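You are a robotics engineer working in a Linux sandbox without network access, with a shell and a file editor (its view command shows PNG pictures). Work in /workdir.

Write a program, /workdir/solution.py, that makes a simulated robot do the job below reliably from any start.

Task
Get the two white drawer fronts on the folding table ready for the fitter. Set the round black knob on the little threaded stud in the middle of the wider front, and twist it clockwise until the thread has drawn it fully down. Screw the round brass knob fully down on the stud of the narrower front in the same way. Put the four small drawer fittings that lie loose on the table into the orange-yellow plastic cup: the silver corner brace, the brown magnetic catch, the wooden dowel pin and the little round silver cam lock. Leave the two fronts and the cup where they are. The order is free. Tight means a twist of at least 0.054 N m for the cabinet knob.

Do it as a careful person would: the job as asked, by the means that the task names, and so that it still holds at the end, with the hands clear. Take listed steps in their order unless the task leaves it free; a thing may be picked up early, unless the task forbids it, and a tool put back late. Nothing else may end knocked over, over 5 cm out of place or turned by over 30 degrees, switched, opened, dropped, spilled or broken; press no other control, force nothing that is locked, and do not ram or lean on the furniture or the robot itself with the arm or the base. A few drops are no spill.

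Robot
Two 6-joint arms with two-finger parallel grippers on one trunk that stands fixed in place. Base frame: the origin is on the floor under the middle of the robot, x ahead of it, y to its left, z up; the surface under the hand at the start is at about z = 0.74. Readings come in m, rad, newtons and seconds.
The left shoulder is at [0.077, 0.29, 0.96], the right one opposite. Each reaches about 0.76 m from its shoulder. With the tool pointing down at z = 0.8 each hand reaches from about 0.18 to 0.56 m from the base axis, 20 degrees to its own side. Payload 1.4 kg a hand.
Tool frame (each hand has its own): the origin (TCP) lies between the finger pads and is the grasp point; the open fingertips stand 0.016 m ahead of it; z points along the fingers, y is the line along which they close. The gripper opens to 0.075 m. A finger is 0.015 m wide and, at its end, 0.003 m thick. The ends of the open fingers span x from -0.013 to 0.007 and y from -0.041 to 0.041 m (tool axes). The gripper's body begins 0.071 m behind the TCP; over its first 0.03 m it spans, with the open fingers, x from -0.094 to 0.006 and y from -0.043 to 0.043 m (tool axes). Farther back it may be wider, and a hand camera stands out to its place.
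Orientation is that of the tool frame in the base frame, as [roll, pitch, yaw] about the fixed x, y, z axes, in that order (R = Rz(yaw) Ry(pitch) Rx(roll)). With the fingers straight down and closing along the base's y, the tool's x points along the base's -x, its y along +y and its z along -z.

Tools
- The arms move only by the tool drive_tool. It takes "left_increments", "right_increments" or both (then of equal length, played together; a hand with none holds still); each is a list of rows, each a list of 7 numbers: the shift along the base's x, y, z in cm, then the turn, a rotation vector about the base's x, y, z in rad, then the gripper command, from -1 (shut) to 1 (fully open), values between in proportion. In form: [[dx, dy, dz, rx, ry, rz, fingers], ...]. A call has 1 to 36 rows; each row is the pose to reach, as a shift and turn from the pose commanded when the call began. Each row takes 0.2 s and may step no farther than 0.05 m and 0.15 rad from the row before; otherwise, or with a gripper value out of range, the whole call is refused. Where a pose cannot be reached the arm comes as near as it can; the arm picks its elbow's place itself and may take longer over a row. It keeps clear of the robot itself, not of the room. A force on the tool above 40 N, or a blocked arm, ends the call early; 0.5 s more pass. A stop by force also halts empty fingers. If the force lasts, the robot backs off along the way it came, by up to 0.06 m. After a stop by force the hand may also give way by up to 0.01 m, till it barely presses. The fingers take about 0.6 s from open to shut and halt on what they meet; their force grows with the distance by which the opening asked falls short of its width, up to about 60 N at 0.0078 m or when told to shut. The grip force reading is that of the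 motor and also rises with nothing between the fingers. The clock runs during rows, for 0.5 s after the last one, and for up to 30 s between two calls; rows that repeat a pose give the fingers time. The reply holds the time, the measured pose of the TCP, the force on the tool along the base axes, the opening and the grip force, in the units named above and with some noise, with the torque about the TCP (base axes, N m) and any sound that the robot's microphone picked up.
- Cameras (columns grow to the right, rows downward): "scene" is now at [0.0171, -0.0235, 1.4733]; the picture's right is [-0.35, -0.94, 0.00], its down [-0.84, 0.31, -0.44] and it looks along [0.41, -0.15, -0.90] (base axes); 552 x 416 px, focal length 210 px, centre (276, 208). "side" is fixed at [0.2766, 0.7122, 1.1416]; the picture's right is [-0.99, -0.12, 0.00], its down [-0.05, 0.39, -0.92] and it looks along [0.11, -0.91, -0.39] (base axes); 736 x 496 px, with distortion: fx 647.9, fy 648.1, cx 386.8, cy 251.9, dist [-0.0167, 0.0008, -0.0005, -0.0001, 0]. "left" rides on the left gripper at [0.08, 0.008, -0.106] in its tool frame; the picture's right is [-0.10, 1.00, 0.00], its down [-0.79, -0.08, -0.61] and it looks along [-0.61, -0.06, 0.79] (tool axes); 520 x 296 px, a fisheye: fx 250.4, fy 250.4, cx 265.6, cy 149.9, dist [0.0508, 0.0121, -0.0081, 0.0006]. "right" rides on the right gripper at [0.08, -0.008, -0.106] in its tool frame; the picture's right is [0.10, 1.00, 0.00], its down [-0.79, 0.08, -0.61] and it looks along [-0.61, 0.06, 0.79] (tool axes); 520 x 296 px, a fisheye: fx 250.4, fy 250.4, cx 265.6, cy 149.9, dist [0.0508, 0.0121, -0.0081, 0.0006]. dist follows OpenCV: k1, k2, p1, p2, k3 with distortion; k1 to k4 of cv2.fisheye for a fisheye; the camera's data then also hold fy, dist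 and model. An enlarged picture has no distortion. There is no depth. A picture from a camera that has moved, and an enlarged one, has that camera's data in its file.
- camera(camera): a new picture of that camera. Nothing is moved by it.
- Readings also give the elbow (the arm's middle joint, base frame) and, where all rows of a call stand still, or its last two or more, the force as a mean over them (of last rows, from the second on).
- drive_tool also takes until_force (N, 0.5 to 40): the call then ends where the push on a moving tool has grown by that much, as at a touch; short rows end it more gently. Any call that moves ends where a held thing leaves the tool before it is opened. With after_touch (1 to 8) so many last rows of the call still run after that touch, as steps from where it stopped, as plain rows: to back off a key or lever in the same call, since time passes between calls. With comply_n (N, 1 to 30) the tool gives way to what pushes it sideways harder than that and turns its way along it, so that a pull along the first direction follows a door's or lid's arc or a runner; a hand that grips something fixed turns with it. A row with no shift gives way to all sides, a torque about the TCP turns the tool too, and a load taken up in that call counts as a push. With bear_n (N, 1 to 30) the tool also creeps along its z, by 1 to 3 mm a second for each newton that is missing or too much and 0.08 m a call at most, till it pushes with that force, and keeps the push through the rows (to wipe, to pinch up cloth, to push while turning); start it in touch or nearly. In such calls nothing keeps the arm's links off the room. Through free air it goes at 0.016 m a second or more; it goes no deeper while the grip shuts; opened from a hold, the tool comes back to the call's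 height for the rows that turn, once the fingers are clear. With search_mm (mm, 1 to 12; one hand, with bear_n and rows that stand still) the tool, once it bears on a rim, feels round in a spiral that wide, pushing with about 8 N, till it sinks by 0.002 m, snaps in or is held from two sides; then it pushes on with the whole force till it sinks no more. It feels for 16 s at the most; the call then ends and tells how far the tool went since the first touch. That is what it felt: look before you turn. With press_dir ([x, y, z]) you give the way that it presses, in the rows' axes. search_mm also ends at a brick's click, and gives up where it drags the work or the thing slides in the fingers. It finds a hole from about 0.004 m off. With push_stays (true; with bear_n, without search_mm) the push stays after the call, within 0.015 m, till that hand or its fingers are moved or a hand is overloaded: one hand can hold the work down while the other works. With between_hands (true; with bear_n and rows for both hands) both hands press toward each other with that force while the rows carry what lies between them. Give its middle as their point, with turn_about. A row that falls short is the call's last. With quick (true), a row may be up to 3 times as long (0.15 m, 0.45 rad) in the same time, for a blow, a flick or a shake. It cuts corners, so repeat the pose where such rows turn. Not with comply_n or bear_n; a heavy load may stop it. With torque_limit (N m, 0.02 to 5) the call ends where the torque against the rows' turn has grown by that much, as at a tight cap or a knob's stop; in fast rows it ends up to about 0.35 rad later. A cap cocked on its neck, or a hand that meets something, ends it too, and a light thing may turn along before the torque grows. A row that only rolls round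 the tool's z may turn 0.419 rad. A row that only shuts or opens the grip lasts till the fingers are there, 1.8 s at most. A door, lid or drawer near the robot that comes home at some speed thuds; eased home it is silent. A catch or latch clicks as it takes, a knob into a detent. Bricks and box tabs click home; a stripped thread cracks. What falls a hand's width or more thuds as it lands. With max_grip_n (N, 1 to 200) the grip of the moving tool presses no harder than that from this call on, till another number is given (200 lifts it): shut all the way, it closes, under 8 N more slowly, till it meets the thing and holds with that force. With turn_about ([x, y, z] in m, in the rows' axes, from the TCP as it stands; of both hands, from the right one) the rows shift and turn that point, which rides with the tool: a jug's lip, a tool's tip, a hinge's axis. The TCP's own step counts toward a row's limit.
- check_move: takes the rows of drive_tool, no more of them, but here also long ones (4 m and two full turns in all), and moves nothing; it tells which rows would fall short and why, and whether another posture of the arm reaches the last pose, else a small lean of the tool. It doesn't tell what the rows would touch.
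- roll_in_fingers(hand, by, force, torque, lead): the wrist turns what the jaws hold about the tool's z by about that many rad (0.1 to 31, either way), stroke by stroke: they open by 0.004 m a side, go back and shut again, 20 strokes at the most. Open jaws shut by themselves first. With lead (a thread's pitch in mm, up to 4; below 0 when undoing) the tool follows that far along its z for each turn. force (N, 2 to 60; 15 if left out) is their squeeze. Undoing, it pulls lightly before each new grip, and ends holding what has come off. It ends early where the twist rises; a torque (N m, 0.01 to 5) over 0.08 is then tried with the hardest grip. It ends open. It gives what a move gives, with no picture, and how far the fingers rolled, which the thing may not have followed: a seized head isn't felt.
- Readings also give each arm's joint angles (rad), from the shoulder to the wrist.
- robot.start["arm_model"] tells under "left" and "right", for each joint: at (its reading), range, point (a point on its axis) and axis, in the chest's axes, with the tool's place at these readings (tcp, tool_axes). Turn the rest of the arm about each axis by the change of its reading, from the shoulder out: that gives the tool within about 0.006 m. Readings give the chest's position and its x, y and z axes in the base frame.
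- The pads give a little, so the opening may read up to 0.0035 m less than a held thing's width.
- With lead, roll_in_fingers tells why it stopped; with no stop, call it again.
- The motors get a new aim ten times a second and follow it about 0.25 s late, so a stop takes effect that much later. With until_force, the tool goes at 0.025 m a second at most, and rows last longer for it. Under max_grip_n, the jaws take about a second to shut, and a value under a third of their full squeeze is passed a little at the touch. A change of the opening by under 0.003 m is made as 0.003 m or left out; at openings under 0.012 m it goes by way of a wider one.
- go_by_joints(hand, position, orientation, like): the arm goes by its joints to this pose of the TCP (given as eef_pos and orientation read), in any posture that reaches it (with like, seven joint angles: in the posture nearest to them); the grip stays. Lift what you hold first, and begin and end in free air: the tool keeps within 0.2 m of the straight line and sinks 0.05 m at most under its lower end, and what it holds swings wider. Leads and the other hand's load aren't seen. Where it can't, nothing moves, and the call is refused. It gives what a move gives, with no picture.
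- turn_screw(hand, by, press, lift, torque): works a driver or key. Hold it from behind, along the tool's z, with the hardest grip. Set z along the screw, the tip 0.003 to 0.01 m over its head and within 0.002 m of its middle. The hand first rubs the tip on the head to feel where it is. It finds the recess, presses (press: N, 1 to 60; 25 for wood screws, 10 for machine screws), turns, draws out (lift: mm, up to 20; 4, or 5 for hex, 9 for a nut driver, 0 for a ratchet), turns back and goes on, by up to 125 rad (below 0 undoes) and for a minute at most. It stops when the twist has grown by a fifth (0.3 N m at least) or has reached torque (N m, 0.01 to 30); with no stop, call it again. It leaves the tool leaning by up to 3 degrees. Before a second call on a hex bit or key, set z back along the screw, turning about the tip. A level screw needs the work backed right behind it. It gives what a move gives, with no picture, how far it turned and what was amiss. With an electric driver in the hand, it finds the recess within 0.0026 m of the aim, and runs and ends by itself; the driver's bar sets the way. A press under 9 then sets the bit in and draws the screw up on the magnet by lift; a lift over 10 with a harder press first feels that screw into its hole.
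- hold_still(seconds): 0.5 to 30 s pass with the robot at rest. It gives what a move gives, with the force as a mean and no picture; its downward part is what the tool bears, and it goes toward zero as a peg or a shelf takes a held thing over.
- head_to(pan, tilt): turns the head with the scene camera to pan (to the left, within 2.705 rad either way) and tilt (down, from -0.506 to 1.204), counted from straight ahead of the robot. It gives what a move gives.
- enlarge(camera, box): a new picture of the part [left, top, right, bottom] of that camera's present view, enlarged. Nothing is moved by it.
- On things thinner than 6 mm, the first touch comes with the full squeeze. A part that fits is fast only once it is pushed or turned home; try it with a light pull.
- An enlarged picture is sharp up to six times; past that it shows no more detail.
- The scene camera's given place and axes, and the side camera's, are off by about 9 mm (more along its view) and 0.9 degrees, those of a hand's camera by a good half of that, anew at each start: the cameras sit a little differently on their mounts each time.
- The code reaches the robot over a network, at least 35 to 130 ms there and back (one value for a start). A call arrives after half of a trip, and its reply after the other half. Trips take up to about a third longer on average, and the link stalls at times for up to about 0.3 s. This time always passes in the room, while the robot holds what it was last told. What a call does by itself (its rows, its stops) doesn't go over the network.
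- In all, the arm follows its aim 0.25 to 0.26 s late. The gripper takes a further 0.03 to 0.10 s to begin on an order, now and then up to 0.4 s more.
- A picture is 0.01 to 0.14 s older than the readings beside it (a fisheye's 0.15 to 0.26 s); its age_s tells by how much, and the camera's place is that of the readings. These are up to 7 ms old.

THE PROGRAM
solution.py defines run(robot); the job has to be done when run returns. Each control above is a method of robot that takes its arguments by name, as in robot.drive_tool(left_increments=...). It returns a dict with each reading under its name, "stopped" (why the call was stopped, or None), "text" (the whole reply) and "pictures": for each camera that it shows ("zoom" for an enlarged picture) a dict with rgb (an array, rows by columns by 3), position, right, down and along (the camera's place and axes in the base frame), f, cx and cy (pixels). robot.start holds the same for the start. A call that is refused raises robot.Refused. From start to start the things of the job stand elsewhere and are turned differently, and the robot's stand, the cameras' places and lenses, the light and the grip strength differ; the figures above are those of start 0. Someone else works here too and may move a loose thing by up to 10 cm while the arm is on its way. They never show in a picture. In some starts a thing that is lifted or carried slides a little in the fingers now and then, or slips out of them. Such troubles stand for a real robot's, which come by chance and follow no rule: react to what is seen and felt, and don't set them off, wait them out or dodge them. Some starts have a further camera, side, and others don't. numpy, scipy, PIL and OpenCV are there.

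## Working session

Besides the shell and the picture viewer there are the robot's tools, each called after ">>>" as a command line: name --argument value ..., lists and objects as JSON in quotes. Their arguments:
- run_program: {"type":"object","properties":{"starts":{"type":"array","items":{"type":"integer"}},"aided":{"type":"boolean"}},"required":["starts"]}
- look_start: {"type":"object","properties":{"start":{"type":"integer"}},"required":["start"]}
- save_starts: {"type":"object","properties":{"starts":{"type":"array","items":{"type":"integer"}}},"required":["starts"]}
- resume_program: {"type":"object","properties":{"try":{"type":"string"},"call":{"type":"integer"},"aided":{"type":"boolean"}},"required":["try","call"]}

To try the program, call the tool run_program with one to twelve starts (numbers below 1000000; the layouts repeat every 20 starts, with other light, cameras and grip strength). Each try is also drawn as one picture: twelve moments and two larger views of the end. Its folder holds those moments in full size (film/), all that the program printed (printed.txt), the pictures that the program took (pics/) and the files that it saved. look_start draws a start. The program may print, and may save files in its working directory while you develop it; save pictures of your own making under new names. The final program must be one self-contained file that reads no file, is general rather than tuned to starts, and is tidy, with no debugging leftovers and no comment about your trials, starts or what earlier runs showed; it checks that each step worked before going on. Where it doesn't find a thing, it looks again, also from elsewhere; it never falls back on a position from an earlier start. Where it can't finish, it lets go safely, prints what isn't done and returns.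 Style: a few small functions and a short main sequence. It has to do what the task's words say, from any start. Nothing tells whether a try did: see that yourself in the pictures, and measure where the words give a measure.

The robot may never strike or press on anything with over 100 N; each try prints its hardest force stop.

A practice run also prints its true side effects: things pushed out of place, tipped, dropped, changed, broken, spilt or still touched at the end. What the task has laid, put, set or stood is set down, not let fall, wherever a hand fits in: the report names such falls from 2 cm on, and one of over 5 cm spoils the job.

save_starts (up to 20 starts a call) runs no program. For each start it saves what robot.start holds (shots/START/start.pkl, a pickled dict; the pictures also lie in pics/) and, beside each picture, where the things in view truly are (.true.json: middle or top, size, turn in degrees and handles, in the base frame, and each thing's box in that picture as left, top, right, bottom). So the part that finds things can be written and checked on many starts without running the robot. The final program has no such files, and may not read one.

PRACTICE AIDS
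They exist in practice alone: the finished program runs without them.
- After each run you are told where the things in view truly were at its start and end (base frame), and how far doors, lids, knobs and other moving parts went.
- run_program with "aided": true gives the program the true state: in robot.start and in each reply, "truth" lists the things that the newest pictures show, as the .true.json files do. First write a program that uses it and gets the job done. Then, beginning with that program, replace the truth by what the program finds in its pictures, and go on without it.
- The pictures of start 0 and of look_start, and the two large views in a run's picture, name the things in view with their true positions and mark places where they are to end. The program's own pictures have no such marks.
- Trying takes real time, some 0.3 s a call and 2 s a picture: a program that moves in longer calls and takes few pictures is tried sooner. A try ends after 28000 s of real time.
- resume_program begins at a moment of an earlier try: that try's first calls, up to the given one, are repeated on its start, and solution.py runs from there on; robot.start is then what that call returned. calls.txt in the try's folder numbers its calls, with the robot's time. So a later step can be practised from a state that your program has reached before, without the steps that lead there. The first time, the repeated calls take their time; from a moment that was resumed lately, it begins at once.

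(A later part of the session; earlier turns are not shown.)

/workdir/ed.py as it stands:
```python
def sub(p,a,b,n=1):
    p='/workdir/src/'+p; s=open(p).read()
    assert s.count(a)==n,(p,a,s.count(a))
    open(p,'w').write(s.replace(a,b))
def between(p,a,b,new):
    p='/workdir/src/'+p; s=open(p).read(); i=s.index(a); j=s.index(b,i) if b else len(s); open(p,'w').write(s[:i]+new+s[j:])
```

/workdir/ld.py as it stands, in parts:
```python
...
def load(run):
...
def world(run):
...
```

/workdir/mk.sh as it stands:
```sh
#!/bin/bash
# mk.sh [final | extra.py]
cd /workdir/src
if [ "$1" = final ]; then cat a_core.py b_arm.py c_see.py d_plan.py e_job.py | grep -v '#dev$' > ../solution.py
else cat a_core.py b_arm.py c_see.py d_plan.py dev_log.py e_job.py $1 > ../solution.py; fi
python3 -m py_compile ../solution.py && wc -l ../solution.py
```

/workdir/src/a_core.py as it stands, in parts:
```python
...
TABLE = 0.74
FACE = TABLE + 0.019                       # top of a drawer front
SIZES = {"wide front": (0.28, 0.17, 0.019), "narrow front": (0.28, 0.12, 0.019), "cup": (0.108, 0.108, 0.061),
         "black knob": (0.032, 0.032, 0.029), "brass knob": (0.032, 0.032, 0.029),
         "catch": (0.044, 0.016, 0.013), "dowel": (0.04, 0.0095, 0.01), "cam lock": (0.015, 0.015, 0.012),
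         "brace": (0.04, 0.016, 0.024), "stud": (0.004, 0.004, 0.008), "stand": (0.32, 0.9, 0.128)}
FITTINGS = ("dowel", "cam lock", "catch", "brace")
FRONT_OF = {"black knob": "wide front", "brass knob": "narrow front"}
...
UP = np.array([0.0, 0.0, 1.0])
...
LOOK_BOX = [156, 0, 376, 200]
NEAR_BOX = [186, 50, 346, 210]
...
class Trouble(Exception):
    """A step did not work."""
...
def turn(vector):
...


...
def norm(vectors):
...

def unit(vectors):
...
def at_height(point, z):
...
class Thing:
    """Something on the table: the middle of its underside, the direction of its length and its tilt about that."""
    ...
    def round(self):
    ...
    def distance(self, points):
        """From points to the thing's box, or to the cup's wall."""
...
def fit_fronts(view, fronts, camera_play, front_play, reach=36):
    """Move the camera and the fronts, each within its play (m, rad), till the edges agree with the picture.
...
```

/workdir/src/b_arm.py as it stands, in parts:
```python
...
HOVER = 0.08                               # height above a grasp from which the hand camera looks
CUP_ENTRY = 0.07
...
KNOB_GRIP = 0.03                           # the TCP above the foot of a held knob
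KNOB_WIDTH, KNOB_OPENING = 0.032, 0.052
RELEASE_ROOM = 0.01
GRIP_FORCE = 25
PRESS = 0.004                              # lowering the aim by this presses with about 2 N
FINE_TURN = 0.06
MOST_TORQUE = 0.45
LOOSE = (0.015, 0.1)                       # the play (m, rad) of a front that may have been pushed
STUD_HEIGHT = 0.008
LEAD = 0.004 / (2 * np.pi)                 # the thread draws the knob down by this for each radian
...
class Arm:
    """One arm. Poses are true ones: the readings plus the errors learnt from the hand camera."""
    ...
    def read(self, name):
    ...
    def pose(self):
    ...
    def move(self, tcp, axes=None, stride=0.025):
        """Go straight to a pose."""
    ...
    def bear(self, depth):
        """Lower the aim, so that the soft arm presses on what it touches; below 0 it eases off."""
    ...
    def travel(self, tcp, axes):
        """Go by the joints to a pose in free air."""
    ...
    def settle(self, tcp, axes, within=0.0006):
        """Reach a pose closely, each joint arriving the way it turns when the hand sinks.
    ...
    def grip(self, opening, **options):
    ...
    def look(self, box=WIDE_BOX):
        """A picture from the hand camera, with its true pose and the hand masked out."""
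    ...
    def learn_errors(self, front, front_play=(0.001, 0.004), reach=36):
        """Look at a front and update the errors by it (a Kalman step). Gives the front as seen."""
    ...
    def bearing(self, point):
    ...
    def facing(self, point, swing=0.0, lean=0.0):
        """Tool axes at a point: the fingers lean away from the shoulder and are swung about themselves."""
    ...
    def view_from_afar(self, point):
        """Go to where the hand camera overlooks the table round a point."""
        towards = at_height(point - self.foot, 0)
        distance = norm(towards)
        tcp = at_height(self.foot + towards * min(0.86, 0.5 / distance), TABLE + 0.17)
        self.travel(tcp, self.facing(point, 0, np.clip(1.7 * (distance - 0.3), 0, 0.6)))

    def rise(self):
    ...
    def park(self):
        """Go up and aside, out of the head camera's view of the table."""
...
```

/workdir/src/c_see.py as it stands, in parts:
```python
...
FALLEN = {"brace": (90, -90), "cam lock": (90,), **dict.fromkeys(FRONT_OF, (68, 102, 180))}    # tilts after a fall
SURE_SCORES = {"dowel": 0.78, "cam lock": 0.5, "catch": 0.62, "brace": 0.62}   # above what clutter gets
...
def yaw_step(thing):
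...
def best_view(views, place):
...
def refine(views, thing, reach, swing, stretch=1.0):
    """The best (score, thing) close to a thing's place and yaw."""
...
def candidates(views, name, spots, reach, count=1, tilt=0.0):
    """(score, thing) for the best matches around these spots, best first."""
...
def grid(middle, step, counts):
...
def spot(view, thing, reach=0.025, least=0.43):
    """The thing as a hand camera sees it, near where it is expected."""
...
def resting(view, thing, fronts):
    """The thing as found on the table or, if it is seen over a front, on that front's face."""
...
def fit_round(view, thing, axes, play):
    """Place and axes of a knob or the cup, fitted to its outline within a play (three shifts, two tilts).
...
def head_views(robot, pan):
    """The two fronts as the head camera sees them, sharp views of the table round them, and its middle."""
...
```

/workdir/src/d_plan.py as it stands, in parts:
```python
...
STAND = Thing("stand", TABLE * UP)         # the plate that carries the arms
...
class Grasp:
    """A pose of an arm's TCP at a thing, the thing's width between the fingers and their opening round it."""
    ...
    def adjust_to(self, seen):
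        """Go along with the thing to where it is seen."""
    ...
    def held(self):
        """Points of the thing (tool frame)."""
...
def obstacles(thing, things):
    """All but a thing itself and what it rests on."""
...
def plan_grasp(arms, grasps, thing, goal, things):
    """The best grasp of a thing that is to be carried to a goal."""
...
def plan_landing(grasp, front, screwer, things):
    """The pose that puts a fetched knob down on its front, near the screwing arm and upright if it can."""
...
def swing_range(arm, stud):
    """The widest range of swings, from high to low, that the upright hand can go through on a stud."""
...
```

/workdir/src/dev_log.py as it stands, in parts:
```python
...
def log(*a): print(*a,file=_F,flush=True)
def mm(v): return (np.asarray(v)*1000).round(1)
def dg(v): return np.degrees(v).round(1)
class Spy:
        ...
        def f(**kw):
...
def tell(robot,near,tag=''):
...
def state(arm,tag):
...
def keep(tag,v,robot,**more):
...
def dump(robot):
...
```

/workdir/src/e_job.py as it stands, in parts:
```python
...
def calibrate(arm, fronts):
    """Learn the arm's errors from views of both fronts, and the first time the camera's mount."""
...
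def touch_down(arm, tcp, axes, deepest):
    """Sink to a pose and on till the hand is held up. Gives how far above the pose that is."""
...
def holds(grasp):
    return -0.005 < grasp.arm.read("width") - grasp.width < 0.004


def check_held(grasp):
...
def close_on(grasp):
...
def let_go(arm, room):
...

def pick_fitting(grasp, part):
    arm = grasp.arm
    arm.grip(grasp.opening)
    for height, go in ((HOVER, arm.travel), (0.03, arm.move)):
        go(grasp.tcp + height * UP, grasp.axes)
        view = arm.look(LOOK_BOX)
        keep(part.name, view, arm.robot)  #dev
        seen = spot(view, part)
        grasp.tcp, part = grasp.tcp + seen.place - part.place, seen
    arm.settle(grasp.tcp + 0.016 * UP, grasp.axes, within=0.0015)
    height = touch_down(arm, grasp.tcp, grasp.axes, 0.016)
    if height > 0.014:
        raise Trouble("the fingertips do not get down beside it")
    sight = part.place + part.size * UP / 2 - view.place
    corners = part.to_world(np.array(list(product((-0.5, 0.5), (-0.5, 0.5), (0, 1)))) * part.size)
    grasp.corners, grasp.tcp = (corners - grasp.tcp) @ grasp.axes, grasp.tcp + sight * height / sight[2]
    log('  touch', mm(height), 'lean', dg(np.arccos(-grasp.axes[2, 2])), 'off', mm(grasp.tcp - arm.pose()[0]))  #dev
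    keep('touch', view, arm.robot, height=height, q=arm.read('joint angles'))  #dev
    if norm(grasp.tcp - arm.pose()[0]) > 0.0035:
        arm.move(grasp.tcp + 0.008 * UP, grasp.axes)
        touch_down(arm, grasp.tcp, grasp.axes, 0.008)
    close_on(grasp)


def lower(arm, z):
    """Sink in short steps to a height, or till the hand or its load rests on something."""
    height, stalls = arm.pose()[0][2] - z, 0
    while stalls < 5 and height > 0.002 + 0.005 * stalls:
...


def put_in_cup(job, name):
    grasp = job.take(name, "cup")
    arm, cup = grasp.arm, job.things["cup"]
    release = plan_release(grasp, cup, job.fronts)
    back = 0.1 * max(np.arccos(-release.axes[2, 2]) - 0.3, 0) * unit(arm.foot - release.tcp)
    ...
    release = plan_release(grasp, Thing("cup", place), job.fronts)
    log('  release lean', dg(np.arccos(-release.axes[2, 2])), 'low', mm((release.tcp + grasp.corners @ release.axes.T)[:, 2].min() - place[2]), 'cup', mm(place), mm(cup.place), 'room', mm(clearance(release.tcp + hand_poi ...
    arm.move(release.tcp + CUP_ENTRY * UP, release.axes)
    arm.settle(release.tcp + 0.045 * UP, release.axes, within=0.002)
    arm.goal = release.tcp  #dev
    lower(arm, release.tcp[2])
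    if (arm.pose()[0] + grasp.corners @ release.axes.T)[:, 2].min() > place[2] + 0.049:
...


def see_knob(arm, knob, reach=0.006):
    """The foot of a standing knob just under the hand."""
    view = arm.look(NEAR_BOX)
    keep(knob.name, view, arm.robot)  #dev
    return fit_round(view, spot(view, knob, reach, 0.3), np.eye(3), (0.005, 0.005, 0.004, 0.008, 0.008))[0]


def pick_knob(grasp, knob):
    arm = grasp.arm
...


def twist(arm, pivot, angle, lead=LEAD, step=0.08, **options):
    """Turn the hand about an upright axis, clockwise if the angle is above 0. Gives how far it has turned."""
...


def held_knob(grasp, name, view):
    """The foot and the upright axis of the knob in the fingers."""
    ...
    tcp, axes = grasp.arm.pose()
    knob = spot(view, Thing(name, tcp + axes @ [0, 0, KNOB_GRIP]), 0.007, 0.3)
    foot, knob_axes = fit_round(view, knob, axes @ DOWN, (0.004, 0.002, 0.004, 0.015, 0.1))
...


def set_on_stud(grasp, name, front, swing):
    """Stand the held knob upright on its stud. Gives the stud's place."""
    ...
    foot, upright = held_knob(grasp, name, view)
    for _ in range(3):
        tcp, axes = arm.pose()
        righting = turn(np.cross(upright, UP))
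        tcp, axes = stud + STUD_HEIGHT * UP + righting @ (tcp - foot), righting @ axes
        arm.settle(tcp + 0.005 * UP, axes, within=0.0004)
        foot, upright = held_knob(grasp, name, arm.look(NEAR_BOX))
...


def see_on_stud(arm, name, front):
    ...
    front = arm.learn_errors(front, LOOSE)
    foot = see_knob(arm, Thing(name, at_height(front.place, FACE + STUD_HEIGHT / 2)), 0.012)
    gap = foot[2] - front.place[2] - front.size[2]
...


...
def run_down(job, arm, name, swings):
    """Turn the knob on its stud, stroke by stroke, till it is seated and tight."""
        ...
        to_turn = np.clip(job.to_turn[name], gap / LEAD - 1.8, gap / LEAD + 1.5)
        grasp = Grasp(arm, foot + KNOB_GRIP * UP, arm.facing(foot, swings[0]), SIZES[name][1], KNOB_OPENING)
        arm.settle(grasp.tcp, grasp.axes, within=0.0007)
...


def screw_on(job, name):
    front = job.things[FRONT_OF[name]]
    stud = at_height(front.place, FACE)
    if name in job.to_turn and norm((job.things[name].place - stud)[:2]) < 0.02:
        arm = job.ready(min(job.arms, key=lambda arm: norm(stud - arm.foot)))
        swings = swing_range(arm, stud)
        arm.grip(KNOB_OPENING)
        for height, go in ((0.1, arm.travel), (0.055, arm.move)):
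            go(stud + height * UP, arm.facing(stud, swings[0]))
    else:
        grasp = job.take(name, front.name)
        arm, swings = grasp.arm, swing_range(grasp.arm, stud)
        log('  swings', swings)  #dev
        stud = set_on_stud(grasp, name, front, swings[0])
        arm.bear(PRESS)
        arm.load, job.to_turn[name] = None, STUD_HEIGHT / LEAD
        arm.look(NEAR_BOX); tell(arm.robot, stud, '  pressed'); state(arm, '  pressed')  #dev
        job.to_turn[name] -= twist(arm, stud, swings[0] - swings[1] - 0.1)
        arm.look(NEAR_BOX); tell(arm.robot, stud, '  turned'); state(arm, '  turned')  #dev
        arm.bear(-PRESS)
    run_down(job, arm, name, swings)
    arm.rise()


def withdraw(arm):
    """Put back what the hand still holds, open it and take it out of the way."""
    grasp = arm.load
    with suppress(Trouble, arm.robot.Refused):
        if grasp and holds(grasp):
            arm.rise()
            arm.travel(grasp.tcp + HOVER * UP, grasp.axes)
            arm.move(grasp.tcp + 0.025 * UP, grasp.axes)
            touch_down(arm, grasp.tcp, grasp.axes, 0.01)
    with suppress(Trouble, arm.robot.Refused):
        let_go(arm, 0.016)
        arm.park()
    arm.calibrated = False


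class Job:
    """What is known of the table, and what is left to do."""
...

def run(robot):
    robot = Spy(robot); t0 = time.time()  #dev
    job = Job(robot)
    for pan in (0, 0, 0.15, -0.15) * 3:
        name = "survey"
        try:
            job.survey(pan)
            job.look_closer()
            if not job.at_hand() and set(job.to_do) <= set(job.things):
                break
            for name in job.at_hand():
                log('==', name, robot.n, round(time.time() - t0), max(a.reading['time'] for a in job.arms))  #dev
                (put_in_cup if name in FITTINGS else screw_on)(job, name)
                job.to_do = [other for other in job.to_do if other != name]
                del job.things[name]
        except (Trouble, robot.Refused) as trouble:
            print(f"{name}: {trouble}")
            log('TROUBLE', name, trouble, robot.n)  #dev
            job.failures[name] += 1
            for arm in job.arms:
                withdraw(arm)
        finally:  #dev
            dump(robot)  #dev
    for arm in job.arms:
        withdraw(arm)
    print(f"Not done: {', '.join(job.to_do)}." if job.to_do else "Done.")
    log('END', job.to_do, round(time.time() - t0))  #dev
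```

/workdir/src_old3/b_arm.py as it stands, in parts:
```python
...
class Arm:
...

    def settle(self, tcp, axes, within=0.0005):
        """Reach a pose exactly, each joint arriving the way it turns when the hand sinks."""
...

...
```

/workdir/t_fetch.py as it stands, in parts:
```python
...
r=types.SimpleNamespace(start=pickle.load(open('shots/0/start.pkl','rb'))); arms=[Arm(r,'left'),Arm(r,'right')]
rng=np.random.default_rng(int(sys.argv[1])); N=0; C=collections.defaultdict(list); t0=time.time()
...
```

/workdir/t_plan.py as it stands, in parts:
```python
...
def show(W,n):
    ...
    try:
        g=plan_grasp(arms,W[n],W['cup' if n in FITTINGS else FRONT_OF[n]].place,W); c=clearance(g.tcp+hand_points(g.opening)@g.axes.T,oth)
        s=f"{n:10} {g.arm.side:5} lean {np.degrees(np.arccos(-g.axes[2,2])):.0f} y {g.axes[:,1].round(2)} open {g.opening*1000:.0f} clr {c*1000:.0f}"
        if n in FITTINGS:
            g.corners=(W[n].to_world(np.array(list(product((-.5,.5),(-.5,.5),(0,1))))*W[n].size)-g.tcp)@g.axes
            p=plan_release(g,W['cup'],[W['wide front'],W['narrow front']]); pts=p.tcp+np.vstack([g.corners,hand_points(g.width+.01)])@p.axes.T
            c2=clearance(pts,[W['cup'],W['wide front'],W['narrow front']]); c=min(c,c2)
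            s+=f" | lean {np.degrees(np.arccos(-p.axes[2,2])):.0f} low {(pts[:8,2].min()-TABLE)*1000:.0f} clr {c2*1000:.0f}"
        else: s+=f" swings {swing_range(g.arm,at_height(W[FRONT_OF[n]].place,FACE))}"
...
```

```bash
cd /workdir && python3 - <<'EOF'
from ed import *
sub('e_job.py','return -0.005 < grasp.arm.read("width") - grasp.width < 0.004','return -0.005 < grasp.arm.read("width") - grasp.width < 0.002')
between('e_job.py','def pick_fitting(','def lower(','''def pick_low(grasp):
    """Take a thing with the fingertips on what it lies on."""
    arm = grasp.arm
    arm.grip(grasp.opening)
    for height, go in ((HOVER, arm.travel), (0.03, arm.move)):
        go(grasp.tcp + height * UP, grasp.axes)
        view = arm.look(LOOK_BOX)
        keep(grasp.thing.name, view, arm.robot)  #dev
        grasp.adjust_to(spot(view, grasp.thing))
    arm.settle(grasp.tcp + 0.016 * UP, grasp.axes, within=0.0015)
    height = touch_down(arm, grasp.tcp, grasp.axes, 0.016)
    if height > 0.014:
        raise Trouble("the fingertips do not get down beside it")
    sight = grasp.thing.place + grasp.thing.size * UP / 2 - view.place
    grasp.adjust_to(replace(grasp.thing, place=grasp.thing.place + sight * height / sight[2]))
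    log('  touch', mm(height), 'lean', dg(np.arccos(-grasp.axes[2, 2])), 'off', mm(grasp.tcp - arm.pose()[0]))  #dev
    if norm(grasp.tcp - arm.pose()[0]) > 0.0035:
        arm.move(grasp.tcp + 0.008 * UP, grasp.axes)
        touch_down(arm, grasp.tcp, grasp.axes, 0.008)
    close_on(grasp)


def set_down(grasp):
    """Put what the hand holds down at a pose, and let it go."""
    arm = grasp.arm
    arm.rise()
    arm.travel(grasp.tcp + HOVER * UP, grasp.axes)
    arm.move(grasp.tcp + 0.025 * UP, grasp.axes)
    touch_down(arm, grasp.tcp, grasp.axes, 0.016)
    let_go(arm, 0.016)
    arm.move(grasp.tcp + 0.04 * UP, grasp.axes)
    arm.rise()


''')
sub('e_job.py','''    grasp = job.take(name, "cup")
    arm, cup = grasp.arm, job.things["cup"]
''','''    cup = job.things["cup"]
    grasp = job.take(name, job.arms, fitting_grasps, cup)
    arm = grasp.arm
''')
sub('e_job.py','grasp.corners @ release.axes.T','grasp.held() @ release.axes.T',2)
sub('e_job.py','''    arm.move(release.tcp + CUP_ENTRY * UP, release.axes)
    arm.rise()
''','''    arm.move(release.tcp + CUP_ENTRY * UP, release.axes)
    arm.rise()
    del job.things[name]
''')
between('e_job.py','def pick_knob(','def twist(','''def pick_knob(grasp):
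    """Take a standing knob by its head, on the tool's axis."""
    arm = grasp.arm
    arm.grip(grasp.opening)
    arm.travel(grasp.tcp + HOVER * UP, grasp.axes)
    grasp.adjust_to(spot(arm.look(LOOK_BOX), grasp.thing))
    arm.move(grasp.tcp + 0.02 * UP, grasp.axes)
    grasp.adjust_to(see_knob(arm, grasp.thing))
    arm.settle(grasp.tcp, grasp.axes)
    grasp.adjust_to(see_knob(arm, grasp.thing))
    if norm(grasp.tcp - arm.pose()[0]) > 0.0015:
        arm.settle(grasp.tcp, grasp.axes)
    close_on(grasp)


def fetch(job, name, screwer):
    """If a knob has fallen over or lies too far from the screwing arm, stand it on its front, in several goes if need be."""
    front = job.things[FRONT_OF[name]]
    for arms in (job.arms, *[[screwer]] * 4):
        knob = job.things[name]
        if not knob.tilt and norm((knob.place - screwer.foot)[:2]) < 0.475:
            return
        grasp = job.take(name, arms, fetching_grasps, front)
        grasp.arm.view_from_afar(front.place)
        landing = plan_landing(grasp, grasp.arm.learn_errors(front, LOOSE), screwer, job.things)
        log('  landing', mm(landing.thing.place), dg(landing.thing.tilt), 'z', dg(landing.axes[:2, 2]))  #dev
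        check_held(grasp)
        set_down(landing)
        grasp.arm.look(); tell(job.robot, landing.thing.place, '  landed')  #dev
        job.things[name] = landing.thing
    raise Trouble("it does not get to stand")


''')
sub('e_job.py','''    """The foot of a standing knob just under the hand."""''','''    """A standing knob just under the hand."""''')
sub('e_job.py','''    return fit_round(view, spot(view, knob, reach, 0.3), np.eye(3), (0.005, 0.005, 0.004, 0.008, 0.008))[0]''','''    foot, _ = fit_round(view, spot(view, knob, reach, 0.3), np.eye(3), (0.005, 0.005, 0.004, 0.008, 0.008))
    return Thing(knob.name, foot)''')
sub('e_job.py','''FACE + STUD_HEIGHT / 2)), 0.012)''','''FACE + STUD_HEIGHT / 2)), 0.012).place''')
sub('e_job.py','''def held_knob(grasp, name, view):''','''def held_knob(grasp, view):''')
sub('e_job.py','''spot(view, Thing(name, tcp + axes''','''spot(view, Thing(grasp.thing.name, tcp + axes''')
sub('e_job.py','held_knob(grasp, name, ','held_knob(grasp, ',2)
sub('e_job.py','def set_on_stud(grasp, name, front, swing):','def set_on_stud(grasp, front, swing):')
sub('e_job.py','''    for _ in range(3):
        tcp, axes = arm.pose()
        righting''','''    for _ in range(5):
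        tcp, axes = arm.pose()
        righting''')
sub('e_job.py','axes, within=0.0004)','axes, within=0.0005)')
sub('e_job.py','''Grasp(arm, foot + KNOB_GRIP * UP, arm.facing(foot, swings[0]), SIZES[name][1], KNOB_OPENING)''','''Grasp(arm, Thing(name, foot), foot + KNOB_GRIP * UP, arm.facing(foot, swings[0]), KNOB_WIDTH, KNOB_OPENING)''')
between('e_job.py','def screw_on(','def run(robot)','''def screw_on(job, name):
    front = job.things[FRONT_OF[name]]
    stud = at_height(front.place, FACE)
    arm = min(job.arms, key=lambda arm: norm(stud - arm.foot))
    if name in job.to_turn and norm((job.things[name].place - stud)[:2]) < 0.02:
        swings = swing_range(job.ready(arm), stud)
        arm.grip(KNOB_OPENING)
        for height, go in ((0.1, arm.travel), (0.055, arm.move)):
            go(stud + height * UP, arm.facing(stud, swings[0]))
    else:
        fetch(job, name, arm)
        grasp, swings = job.take(name, [arm], screwing_grasps, front), swing_range(arm, stud)
        log('  swings', swings)  #dev
        stud = set_on_stud(grasp, front, swings[0])
        arm.bear(PRESS)
        arm.load, job.things[name], job.to_turn[name] = None, Thing(name, stud), STUD_HEIGHT / LEAD
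        arm.look(NEAR_BOX); tell(arm.robot, stud, '  pressed'); state(arm, '  pressed')  #dev
        job.to_turn[name] -= twist(arm, stud, swings[0] - swings[1] - 0.1)
        arm.look(NEAR_BOX); tell(arm.robot, stud, '  turned'); state(arm, '  turned')  #dev
        arm.bear(-PRESS)
    run_down(job, arm, name, swings)
    arm.rise()


def withdraw(arm):
    """Put back what the hand still holds, open it and take it out of the way."""
    with suppress(Trouble, arm.robot.Refused):
        if arm.load and holds(arm.load):
            set_down(arm.load)
    with suppress(Trouble, arm.robot.Refused):
        let_go(arm, 0.016)
        arm.park()
    arm.calibrated = False


class Job:
    """What is known of the table, and what is left to do."""

    def __init__(self, robot):
        self.robot, self.arms = robot, [Arm(robot, "left"), Arm(robot, "right")]
        self.to_do, self.failures = [*FITTINGS, *FRONT_OF], Counter()
        self.things, self.fronts, self.first_views = {}, [], []
        self.lifted, self.missed = [], []  # things as they lay when they were taken, or tried in vain
        self.to_turn = {}                  # for each knob on its stud, how far it should still turn

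    def at_hand(self):
        """What is in sight and not done, in order; what has failed twice waits for the others."""
        names = [name for name in (*FITTINGS, *FRONT_OF) if name in self.things and name in (*FITTINGS, *self.to_do)]
        return sorted((name for name in names if self.failures[name] < TRIES), key=lambda name: self.failures[name] // 2)

    def missing(self):
        return [name for name in self.to_do if name not in self.things and self.failures[name] < TRIES]

    def ready(self, arm):
        """Get the other arm out of the way, and this one calibrated."""
        for other in self.arms:
            if other is not arm:
                other.park()
        if not arm.calibrated:
            calibrate(arm, self.fronts)
        return arm

    def take(self, name, arms, grasps, goal):
        """Pick a thing up, with the arm and the grasp that best take it to a goal. Gives the grasp."""
        thing = self.things[name]
        grasp = plan_grasp(arms, grasps, thing, goal.place, self.things)
        if not grasp.arm.calibrated:
            self.ready(grasp.arm)
            return self.take(name, arms, grasps, goal)
        log('  grasp', grasp.arm.side, mm(grasp.tcp), 'z', dg(grasp.axes[:2, 2]), 'y', dg(grasp.axes[:, 1]), mm(grasp.opening), 'tilt', dg(thing.tilt))  #dev
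        self.ready(grasp.arm)
        self.missed.append(thing)
        (pick_knob if grasps is screwing_grasps else pick_low)(grasp)
        self.lifted.append(self.missed.pop())
        grasp.arm.load = grasp
        grasp.arm.rise()
        check_held(grasp)
        return grasp

    def doubt(self, thing):
        """What tells against a match: it was tried in vain, or it was there before the real thing was moved."""
        def here(others):
            return [other for other in others if other.name == thing.name and norm(other.place - thing.place) < 0.03]

        moved = thing.tilt or any(other.name == thing.name for other in self.lifted)
        if moved and not here(self.lifted + self.missed):
            return max(refine(self.first_views, thing, 0.008, yaw_step(thing))[0] - 0.3, 0)
        return 0.15 * sum(other.tilt == thing.tilt for other in here(self.missed))

    def search(self, views, names, spots):
        """Add the named things that these views show to the known ones, the clearest first."""
        found = []
        for name in names:
            may_have_fallen = name in self.to_do and self.failures[name]
            for tilt in np.radians([0, *FALLEN.get(name, ())] if may_have_fallen else [0]):
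                for score, thing in candidates(views, name, spots, 0.05, 8, tilt):
                    thing = resting(best_view(views, thing.place), thing, self.fronts)
                    if name == "cup" or any(norm((thing.place - arm.foot)[:2]) < 0.7 for arm in self.arms):
                        found.append((score - self.doubt(thing), thing))
        for score, thing in sorted(found, key=lambda pair: -pair[0]):
            least = 0.42 if thing.name in self.to_do else SURE_SCORES.get(thing.name, 0.42)
            if score > least and not any(map(thing.overlaps, self.things.values())):
                self.things.setdefault(thing.name, thing)
        for name in names: log('  found', name, [(round(s, 2), *mm(t.place).round().astype(int).tolist(), round(np.degrees(t.yaw)), *([f't{np.degrees(t.tilt):.0f}'] if t.tilt else []), *('*' if t is self.things.get(name) else '')) for s, t in sorted(found, key=lambda p: -p[0]) if t.name == name][:4])  #dev

    def survey(self, pan):
        """Find with the head camera what is on the table, and so also that the fittings done have left it."""
        for arm in self.arms:
            arm.park()
        self.fronts, tiles, middle = head_views(self.robot, pan)
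        self.things, self.first_views = {front.name: front for front in self.fronts}, self.first_views or tiles
        for names in (["cup"], [*FITTINGS, *FRONT_OF]):
            self.search(tiles, names, grid(middle, 0.09, (7, 9)))
        for name in self.to_turn:
            self.things.setdefault(name, Thing(name, at_height(self.things[FRONT_OF[name]].place, FACE)))
        if "cup" not in self.things:
            raise Trouble("the cup is not in sight")

    def look_closer(self):
        """Look for what is missing with the hand cameras: where it was last taken, round the cup and the fronts."""
        lost = {thing.name: thing for thing in self.lifted if thing.name in self.missing()}
        for thing, arm in product((*lost.values(), self.things["cup"], *self.fronts), self.arms):
            if self.missing() and abs(arm.bearing(thing.place)) < 1.1:
                self.ready(arm).view_from_afar(thing.place)
                view = arm.look()
                keep('closer', view, arm.robot)  #dev
                self.search([view], self.missing(), grid(thing.place, 0.09, (5, 5)))
        self.failures.update(self.missing())


''')
between('e_job.py','def run(robot)',None,'''def run(robot):
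    robot = Spy(robot); t0 = time.time()  #dev
    job = Job(robot)
    for pan in (0, 0, 0.15, -0.15) * 4:
        name = "survey"
        try:
            job.survey(pan)
            job.look_closer()
            if not job.at_hand() and not job.missing():
                break
            for name in job.at_hand():
                log('==', name, robot.n, round(time.time() - t0), max(a.reading['time'] for a in job.arms))  #dev
                (put_in_cup if name in FITTINGS else screw_on)(job, name)
                job.to_do = [other for other in job.to_do if other != name]
        except (Trouble, robot.Refused) as trouble:
            print(f"{name}: {trouble}")
            log('TROUBLE', name, trouble, robot.n)  #dev
            job.failures[name] += 1
            for arm in job.arms:
                withdraw(arm)
        finally:  #dev
            dump(robot)  #dev
    for arm in job.arms:
        withdraw(arm)
    print(f"Not done: {', '.join(job.to_do)}." if job.to_do else "Done.")
    log('END', job.to_do, round(time.time() - t0))  #dev
''')
sub('b_arm.py','GRIP_FORCE = 25\n','GRIP_FORCE = 25\nTRIES = 6                                  # for each thing\n')
sub('b_arm.py','''        tcp = at_height(self.foot + towards * min(0.86, 0.5 / distance), TABLE + 0.17)''','''        tcp = at_height(self.foot + unit(towards) * np.clip(0.86 * distance, 0.25, 0.5), TABLE + 0.17)''')
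EOF
./mk.sh; cp -r src src_old4; grep -n "corners\|rivals\|doubts" src/[a-e]_*.py
```

```text
1356 ../solution.py
src/a_core.py:142:    unit_corners = np.array([[-0.5, -0.5, 1], [0.5, -0.5, 1], [0.5, 0.5, 1], [-0.5, 0.5, 1]])
src/a_core.py:143:    corners = np.array([front.to_world(unit_corners * (front.size - BEVELS)) for front in fronts])
src/a_core.py:144:    sides = (np.roll(corners, -1, 1) - corners).reshape(-1, 1, 3)
src/a_core.py:145:    points = corners.reshape(-1, 1, 3) + np.linspace(0.04, 0.96, 40)[:, None] * sides
```

```bash
cd /workdir && python3 - <<'EOF'
from ed import *
sub('e_job.py','''    if norm(grasp.tcp - arm.pose()[0]) > 0.0015:
        arm.settle(grasp.tcp, grasp.axes)''','''    if norm((grasp.tcp - arm.pose()[0]) * [1, 1, 0.4]) > 0.0012:
        arm.settle(grasp.tcp, grasp.axes)''')
EOF
cat > t_fall.py <<'EOF'
from ld import *
import time,types,sys,ld
exec(open('src/e_job.py').read())
def log(*a): print(*a)
for run in sorted(glob.glob('runs/013_*'))[int(sys.argv[1])::2]:
    D=load(run); T=[d for d in D if d['tag']=='tile']; W=world(run); print(run); t0=time.time()
    job=Job(types.SimpleNamespace(start=pickle.load(open(run+'/start.pkl','rb'))))
    job.first_views=[d['v'] for d in T[:4]]; tiles=[d['v'] for d in T[-4:]]
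    tr={(t['name'],tuple(t['centre'])):t for d in T[-4:] for t in d['truth']}.values()
    fr=[W['wide front'],W['narrow front']]
    _,_,job.fronts=fit_fronts(tiles[0],fr,(1e-4,1e-4),(0.01,0.02),12) if 0 else (0,0,fr)
    job.things={f.name:f for f in job.fronts}; job.things['cup']=W['cup']
    job.lifted=[W[n] for n in job.to_do if n!='dowel']; job.failures.update(job.to_do)
    middle=(W['wide front'].place+W['narrow front'].place)/2+[.04,0,0]
    print('   truth',[(t['name'][:7],mm(t['centre'][:2]).round().tolist(),t['tilt']) for t in tr if t['name'] in('cam lock','corner brace','cabinet knob')])
    job.search(tiles,job.to_do,grid(middle,0.09,(7,9))); print('  ',round(time.time()-t0),'s',flush=True)
EOF
export OMP_NUM_THREADS=1; (python3 t_fall.py 0 > /tmp/f0.txt 2>&1 & python3 t_fall.py 1 > /tmp/f1.txt 2>&1; wait); cat /tmp/f0.txt /tmp/f1.txt | sed "s/'//g" | cut -c1-200
```

```text
runs/013_start0
   truth [(corner , [536.0, -211.0], 90), (cam loc, [500.0, 176.0], 180), (cabinet, [417.0, -152.0], 68)]
  found dowel [(0.98, 526, 111, 740, 4, *), (0.43, 693, 131, 740, 135), (0.42, 693, 131, 740, 134), (0.42, 693, 131, 740, 134)]
  found cam lock [(0.62, 495, 178, 740, 88, *), (0.62, 495, 177, 740, -54), (0.57, 409, -146, 759, 144, t90), (0.57, 409, -146, 759, 144, t90)]
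  found catch [(0.72, 533, -129, 740, 8, *), (0.39, 521, 113, 740, 2), (0.35, 518, 324, 740, 87), (0.29, 530, 308, 740, 162)]
  found brace [(0.57, 533, -215, 740, 13, t90, *), (0.53, 524, -219, 740, -3), (0.46, 405, -154, 759, 95), (0.39, 228, -334, 740, 0)]
  found black knob [(0.73, 413, -150, 759, 50, t68, *), (0.58, 408, -150, 759, 0), (0.58, 408, -150, 759, 0), (0.58, 408, -150, 759, 0)]
  found brass knob [(0.47, 259, 58, 740, 345, t102, *), (0.33, 259, 58, 740, 0), (0.31, 678, 136, 740, 138, t68), (0.31, 678, 136, 740, 138, t68)]
   49 s
runs/013_start15
   truth [(corner , [593.0, -201.0], 0), (cam loc, [582.0, 182.0], 0), (cabinet, [337.0, -95.0], 68), (cabinet, [368.0, 99.0], 180)]
  found dowel [(0.94, 574, 111, 740, 0, *), (0.36, 739, 134, 740, 122), (0.35, 573, 374, 740, 101), (0.32, 644, 310, 740, 8)]
  found cam lock [(0.82, 577, 184, 740, 0, *), (0.5, 575, 183, 740, 288, t90), (0.4, 536, -187, 759, 153, t90), (0.37, 536, -188, 759, 153, t90)]
  found catch [(0.75, 655, -181, 740, 1, *), (0.74, 654, -181, 740, 1), (0.4, 570, 322, 740, 100), (0.36, 657, -417, 740, 28)]
  found brace [(0.82, 583, -200, 740, 2, *), (0.41, 374, 66, 740, 270, t90), (0.38, 519, -28, 759, 180, t-90), (0.35, 519, -28, 759, 180, t-90)]
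  found black knob [(0.43, 640, -173, 740, 295, t68, *), (0.42, 641, -173, 740, 300, t68), (0.41, 372, 93, 740, 84, t68), (0.38, 329, -89, 740, 102, t68)]
  found brass knob [(0.82, 355, 102, 740, 0, *), (0.82, 355, 102, 740, 0), (0.81, 361, 104, 740, 0, t180), (0.8, 362, 104, 740, 0, t180)]
   65 s
runs/013_start2
   truth [(corner , [540.0, -189.0], 90), (cam loc, [575.0, 135.0], 0), (cabinet, [259.0, -90.0], 68)]
  found dowel [(0.89, 542, 114, 740, 1, *), (0.57, 537, 328, 740, 96), (0.46, 557, -120, 740, 170), (0.46, 567, 319, 740, 0)]
  found cam lock [(0.64, 586, 140, 740, 0, *), (0.63, 587, 140, 740, 0), (0.52, 552, -183, 740, 350, t90), (0.49, 308, 20, 740, 170, t90)]
  found catch [(0.79, 553, -128, 740, 2, *), (0.79, 553, -128, 740, 2), (0.38, 532, 331, 740, 85), (0.31, 537, 111, 740, -3)]
  found brace [(0.66, 554, -179, 740, 345, t-90, *), (0.65, 554, -179, 740, 346, t-90), (0.5, 568, -184, 740, 344), (0.5, 569, -184, 740, 344)]
  found black knob [(0.69, 272, -86, 740, 208, t68, *), (0.44, 268, -83, 740, 0), (0.36, 264, -70, 740, 16, t102), (0.32, 210, 298, 740, 275, t102)]
  found brass knob [(0.83, 296, 31, 740, 0, *), (0.82, 297, 31, 740, 0), (0.76, 303, 32, 740, 0, t180), (0.75, 303, 32, 740, 0, t180)]
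   64 s
runs/013_start5
   truth [(corner , [551.0, -211.0], 90), (cam loc, [540.0, 182.0], 90)]
  found dowel [(0.91, 530, 115, 740, 181, *), (0.88, 530, 115, 740, 0), (0.65, 536, -132, 740, 39), (0.6, 526, 334, 740, 96)]
  found cam lock [(0.52, 540, 188, 740, 270, t90, *), (0.49, 550, -204, 740, 147, t90), (0.47, 302, 36, 740, 330, t90), (0.45, 542, 187, 740, -6)]
  found catch [(1.05, 539, -137, 740, 42, *), (1.03, 539, -137, 740, 42), (0.47, 747, -401, 740, 6), (0.41, 526, 118, 740, -2)]
  found brace [(0.68, 549, -210, 740, 328, t90, *), (0.55, 548, -140, 740, 220), (0.51, 548, -140, 740, 43), (0.48, 556, -140, 740, 225, t-90)]
  found black knob [(0.65, 293, 41, 740, 246, t68, *), (0.45, 520, -195, 740, 230, t68), (0.41, 292, 40, 740, 240, t102), (0.39, 516, -189, 740, 0)]
  found brass knob [(0.55, 272, 69, 740, 21, t68, *), (0.53, 270, 68, 740, 33, t102), (0.3, 681, 140, 740, 134, t68), (0.29, 731, 106, 740, 142, t68)]
   59 s
runs/013_start10
   truth []
  found dowel [(0.96, 530, 70, 740, 1, *), (0.95, 530, 70, 740, 1), (0.47, 526, 322, 740, 94), (0.37, 698, 97, 740, 128)]
  found cam lock [(0.81, 603, 110, 740, 0, *), (0.35, 289, -186, 740, 62), (0.35, 510, -248, 740, 343, t90), (0.33, 445, -34, 759, 5, t90)]
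  found catch [(0.62, 532, -140, 740, 155, *), (0.44, 744, -447, 740, 16), (0.37, 522, 282, 740, 95), (0.31, 525, 67, 740, 0)]
  found brace [(0.69, 538, -251, 740, 6, *), (0.45, 526, -226, 740, 3, t-90), (0.39, 515, -103, 740, 80), (0.35, 484, -70, 740, -2)]
  found black knob [(0.68, 283, -182, 740, 0, t180, *), (0.66, 278, -178, 740, 0), (0.38, 286, -182, 740, 251, t68), (0.32, 310, -307, 740, 250, t68)]
  found brass knob [(0.3, 616, -13, 740, 285, t68), (0.28, 682, 96, 740, 137, t68), (0.27, 688, 90, 740, 137, t68), (0.27, 534, -67, 740, 312, t102)]
   66 s
runs/013_start16
   truth [(corner , [499.0, -298.0], 0), (cam loc, [473.0, 93.0], 0), (cabinet, [227.0, -246.0], 68)]
  found dowel [(0.99, 471, 0, 740, 0, *), (0.65, 469, 214, 740, 96), (0.5, 466, 277, 740, 95), (0.41, 717, 210, 740, 7)]
  found cam lock [(0.68, 464, 84, 740, -6, *), (0.39, 378, 180, 740, 6, t90), (0.36, 438, -219, 759, 170, t90), (0.36, 374, -121, 740, -3, t90)]
  found catch [(0.66, 484, -239, 740, -2, *), (0.66, 484, -239, 740, -1), (0.44, 709, 212, 740, 5), (0.41, 484, 217, 740, 88)]
  found brace [(0.75, 488, -308, 740, -4, *), (0.39, 214, -255, 740, 182), (0.36, 254, -219, 740, 270, t90), (0.36, 254, -220, 740, 270, t90)]
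  found black knob [(0.5, 216, -254, 740, 94, t68, *), (0.49, 215, -254, 740, 95, t68), (0.46, 212, -252, 740, 81, t102), (0.45, 212, -252, 740, 80, t102)]
  found brass knob [(0.59, 219, -34, 740, 36, t68, *), (0.41, 215, -34, 740, 0), (0.35, 218, -34, 740, 50, t102), (0.32, 674, -10, 740, 142, t68)]
   63 s
runs/013_start3
   truth [(corner , [553.0, -209.0], 0), (cam loc, [501.0, 198.0], 180), (cabinet, [295.0, -87.0], 68), (cabinet, [261.0, 82.0], 68)]
  found dowel [(0.87, 527, 106, 740, 1, *), (0.4, 522, 375, 740, 88), (0.39, 694, 127, 740, 146), (0.39, 693, 127, 740, 146)]
  found cam lock [(0.58, 536, -217, 740, 328, t90), (0.47, 499, 195, 740, 20, *), (0.47, 499, 195, 740, 20), (0.35, 416, -8, 740, 168, t90)]
  found catch [(0.61, 543, -135, 740, 2, *), (0.58, 553, -136, 740, -5), (0.57, 553, -136, 740, -2), (0.36, 526, 104, 740, -3)]
  found brace [(0.87, 547, -213, 740, 47, *), (0.56, 554, -214, 740, 226, t-90), (0.56, 550, -218, 740, 45, t90), (0.38, 531, 111, 740, 0)]
  found black knob [(0.39, 287, -87, 740, 80, t102), (0.39, 305, -90, 740, 266, t102), (0.37, 292, -88, 740, 88, t68), (0.32, 194, 128, 740, 272, t102)]
  found brass knob [(0.61, 257, 83, 740, 256, t68, *), (0.35, 245, 85, 740, 0), (0.3, 245, 86, 740, 77, t102), (0.3, 678, 129, 740, 135, t68)]
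   62 s
runs/013_start7
   truth []
  found dowel [(1.01, 534, 22, 740, 4, *), (1.01, 534, 23, 740, 4), (0.42, 529, 277, 740, 100), (0.32, 563, -62, 740, 43)]
  found cam lock [(0.59, 489, 98, 740, 6, *), (0.58, 489, 98, 740, 0), (0.55, 538, -358, 740, 333, t90), (0.44, 493, 98, 740, -2, t90)]
  found catch [(0.71, 554, -222, 740, 1, *), (0.7, 554, -222, 740, 0), (0.39, 535, 21, 740, 2), (0.36, 534, 24, 740, 1)]
  found brace [(0.66, 559, -358, 740, 2, *), (0.49, 540, 236, 740, 94, t90), (0.42, 552, -224, 740, 180), (0.39, 304, -145, 740, 46)]
  found black knob [(0.68, 305, -144, 740, 0, *), (0.67, 311, -146, 740, 0, t180), (0.67, 311, -147, 740, 0, t180), (0.67, 310, -147, 740, 0, t180)]
  found brass knob [(0.84, 273, -9, 740, 0, *), (0.58, 279, -9, 740, 0, t180), (0.5, 281, -11, 740, 246, t68), (0.33, 272, -7, 740, 88, t102)]
   53 s
```

```bash
cd /workdir && python3 - <<'EOF'
from ed import *
between('d_plan.py','def obstacles(','def underside','''def obstacles(thing, things):
    """All but a thing itself and what it rests on."""
    studs = [Thing("stud", at_height(things[front].place, FACE)) for front in FRONT_OF.values()]
    others = [other for other in things.values() if other.name != thing.name and other.distance(thing.place) > 1e-4]
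    return [STAND, *studs, *others]


''')
EOF
cat > src/dev_drop2.py <<'EOF'


_take=Job.take; _todrop={'cam lock','brace','black knob','brass knob'}
def take(self,name,*a):
    g=_take(self,name,*a)
    if name in _todrop:
        _todrop.discard(name); arm=g.arm; rng=np.random.default_rng(int(abs(arm.pose()[0][0])*1e6))
        h=rng.uniform(0.03,0.08); arm.move(g.tcp+h*UP,turn(rng.normal(0,0.1,3))@g.axes if 'knob' in name else g.axes); arm.load=None; arm.grip(0.07); self.robot.hold_still(seconds=2)
        raise Trouble(f'dropped for practice {h:.3f}')
    return g
Job.take=take
EOF
cat > src/dev_log.py <<'EOF'

import pickle, time
np.set_printoptions(suppress=True,linewidth=200,precision=4)
_F=open('dev.txt','w')
def log(*a): print(*a,file=_F,flush=True)
def mm(v): return (np.asarray(v)*1000).round(1)
def dg(v): return np.degrees(v).round(1)
class Spy:
    def __init__(s,r):
        s.r=r; s.start=r.start; s.Refused=r.Refused; s.truth={}; s.n=0; s.note(r.start)
    def note(s,o):
        s.seen=o.get('truth') or []
        for t in s.seen: s.truth[t['name']]=t
    def __getattr__(s,k):
        def f(**kw):
            o=getattr(s.r,k)(**kw); s.n+=1; s.note(o)
            if o.get('stopped'): log('   #',s.n,k,'STOP',o['stopped'][:110])
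            extra={a:b for a,b in o.items() if not a.startswith(('left','right','chest','head')) and a not in('stopped','text','time','truth','pictures','taken') and k!='enlarge' and not a.startswith('stopped')}
            if extra: log('   #',s.n,k,extra)
            return o
        return f
def tell(robot,near,tag=''):
    log(tag,'#',robot.n,[(t['name'][:6],t['centre'],t['yaw'],t['tilt'],t['foot_top_z'][0]) for t in robot.seen if norm(np.array(t['centre'][:2])-near[:2])<0.04])
def state(arm,tag):
    p,R=arm.pose(); log(tag,'#',arm.robot.n,'t',arm.reading['time'],'tcp',mm(p),'z',dg(R[:2,2]),'j6',arm.read('joint angles')[6],'F',arm.read('force'),'T',arm.read('wrist_torque'),'w',arm.read('width'),arm.read('gripper_force'))
DATA=[]
def keep(tag,v,robot,**more):
    if tag=='calib': return
    DATA.append(dict(tag=tag,n=robot.n,png=cv2.imencode('.jpg',v.rgb.astype(np.uint8),[cv2.IMWRITE_JPEG_QUALITY,97,cv2.IMWRITE_JPEG_SAMPLING_FACTOR,cv2.IMWRITE_JPEG_SAMPLING_FACTOR_444])[1],free=cv2.imencode('.png',v.free)[1],f=v.f,centre=v.centre,place=v.place,axes=v.axes,truth=robot.seen,known=dict(robot.truth),meta=getattr(v,'meta',None),**more))
def dump(robot):
    pickle.dump(DATA,open('data.pkl','wb')); pickle.dump({k:v for k,v in robot.start.items() if k!='pictures'},open('start.pkl','wb'))
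EOF
python3 -c "import cv2; print(cv2.__version__, cv2.IMWRITE_JPEG_SAMPLING_FACTOR_444)"; sed -i "s/view = arm.look(LOOK_BOX)$/view = arm.look(LOOK_BOX)/" src/e_job.py; python3 t_fetch.py 2 60 | grep -v "^ok"; python3 - <<'EOF'
import re
s=open('/workdir/t_plan.py').read()
s=s.replace("g=plan_grasp(arms,W[n],W['cup' if n in FITTINGS else FRONT_OF[n]].place,W)","g=plan_grasp(arms,fitting_grasps,W[n],W['cup'].place,W) if n in FITTINGS else plan_grasp([min(arms,key=lambda a:norm(a.foot-W[FRONT_OF[n]].place))],screwing_grasps,W[n],W[FRONT_OF[n]].place,W)")
s=re.sub(r"            g.corners=.*\n","",s).replace("g.corners","g.held()").replace("pts[:8,2]","pts[:len(g.held()),2]").replace("N<150","N<int(sys.argv[1])")
open('/workdir/t_plan.py','w').write(s)
EOF
python3 t_plan.py 40; ./mk.sh dev_drop2.py; df -h /workdir | tail -1; du -sh runs
```

```text
4.12.0 1118481
68 Counter({1: 28, 2: 7})
102 Counter({2: 14, 1: 1})
180 Counter({3: 9, 2: 1})
7.74552321434021
0
dowel      left  lean 10 y [0. 1. 0.] open 36 clr 27 | lean 28 low 8 clr 10 2.8s
cam lock   left  lean 5 y [0.25 0.97 0.  ] open 41 clr 36 | lean 32 low 8 clr 10 2.9s
catch      right lean 10 y [0. 1. 0.] open 42 clr 24 | lean 28 low 8 clr 8 2.7s
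brace      right lean 5 y [0. 1. 0.] open 42 clr 24 | lean 24 low 12 clr 9 2.7s
black knob right lean 0 y [-0.69  0.72  0.  ] open 60 clr 20 swings [ 1.8 -1.8] 0.0s
brass knob left  lean 0 y [0.72 0.69 0.  ] open 60 clr 27 swings [ 1.8 -1.8] 0.0s
11
dowel      left  lean 30 y [0. 1. 0.] open 36 clr 33 | lean 48 low 17 clr 6 1.5s
cam lock   left  lean 25 y [0.12 0.99 0.  ] open 41 clr 40 | lean 48 low 17 clr 6 1.6s
catch      right lean 40 y [0. 1. 0.] open 42 clr 11 | lean 52 low 34 clr 8 0.8s
brace      right lean 30 y [0. 1. 0.] open 42 clr 16 | lean 56 low 34 clr 6 0.9s
black knob right lean 0 y [-0.63  0.78  0.  ] open 60 clr 21 swings [1.8 0.8] 0.0s
brass knob left  lean 0 y [0.48 0.88 0.  ] open 60 clr 36 swings [ 1.8 -1.8] 0.0s
16
dowel      left  lean 10 y [0. 1. 0.] open 36 clr 27 | lean 36 low 8 clr 9 2.1s
cam lock   left  lean 5 y [0.46 0.89 0.  ] open 41 clr 34 | lean 36 low 8 clr 8 2.4s
catch      right lean 0 y [0. 1. 0.] open 42 clr 22 | lean 8 low 8 clr 9 3.9s
brace      right lean 0 y [0. 1. 0.] open 42 clr 25 | lean 8 low 8 clr 12 4.0s
black knob right lean 0 y [-0.99  0.11  0.  ] open 46 clr 13 swings [ 1.8 -1.8] 0.1s
brass knob left  lean 0 y [0.99 0.16 0.  ] open 46 clr 13 swings [ 1.8 -1.8] 0.0s
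12 cup [742.2  44.1] brace      right lean 30 y [0. 1. 0.] open 42 clr 16 | lean 60 low 8 clr 0 0.1s
4 dowel [659.3 -24. ] dowel      right lean 50 y [0. 1. 0.] open 36 clr 0 | lean 28 low 8 clr 12 2.8s
4 dowel [645.3 -38.7] dowel      right lean 45 y [0. 1. 0.] open 36 clr 0 | lean 28 low 8 clr 12 3.2s
15 cup [677.5  45. ] brace      right lean 15 y [0. 1. 0.] open 42 clr 21 | lean 56 low 34 clr 3 0.7s
0 40
1366 ../solution.py
/dev/vda        252G  2.7G   79G   4% /
1.2G	runs
```

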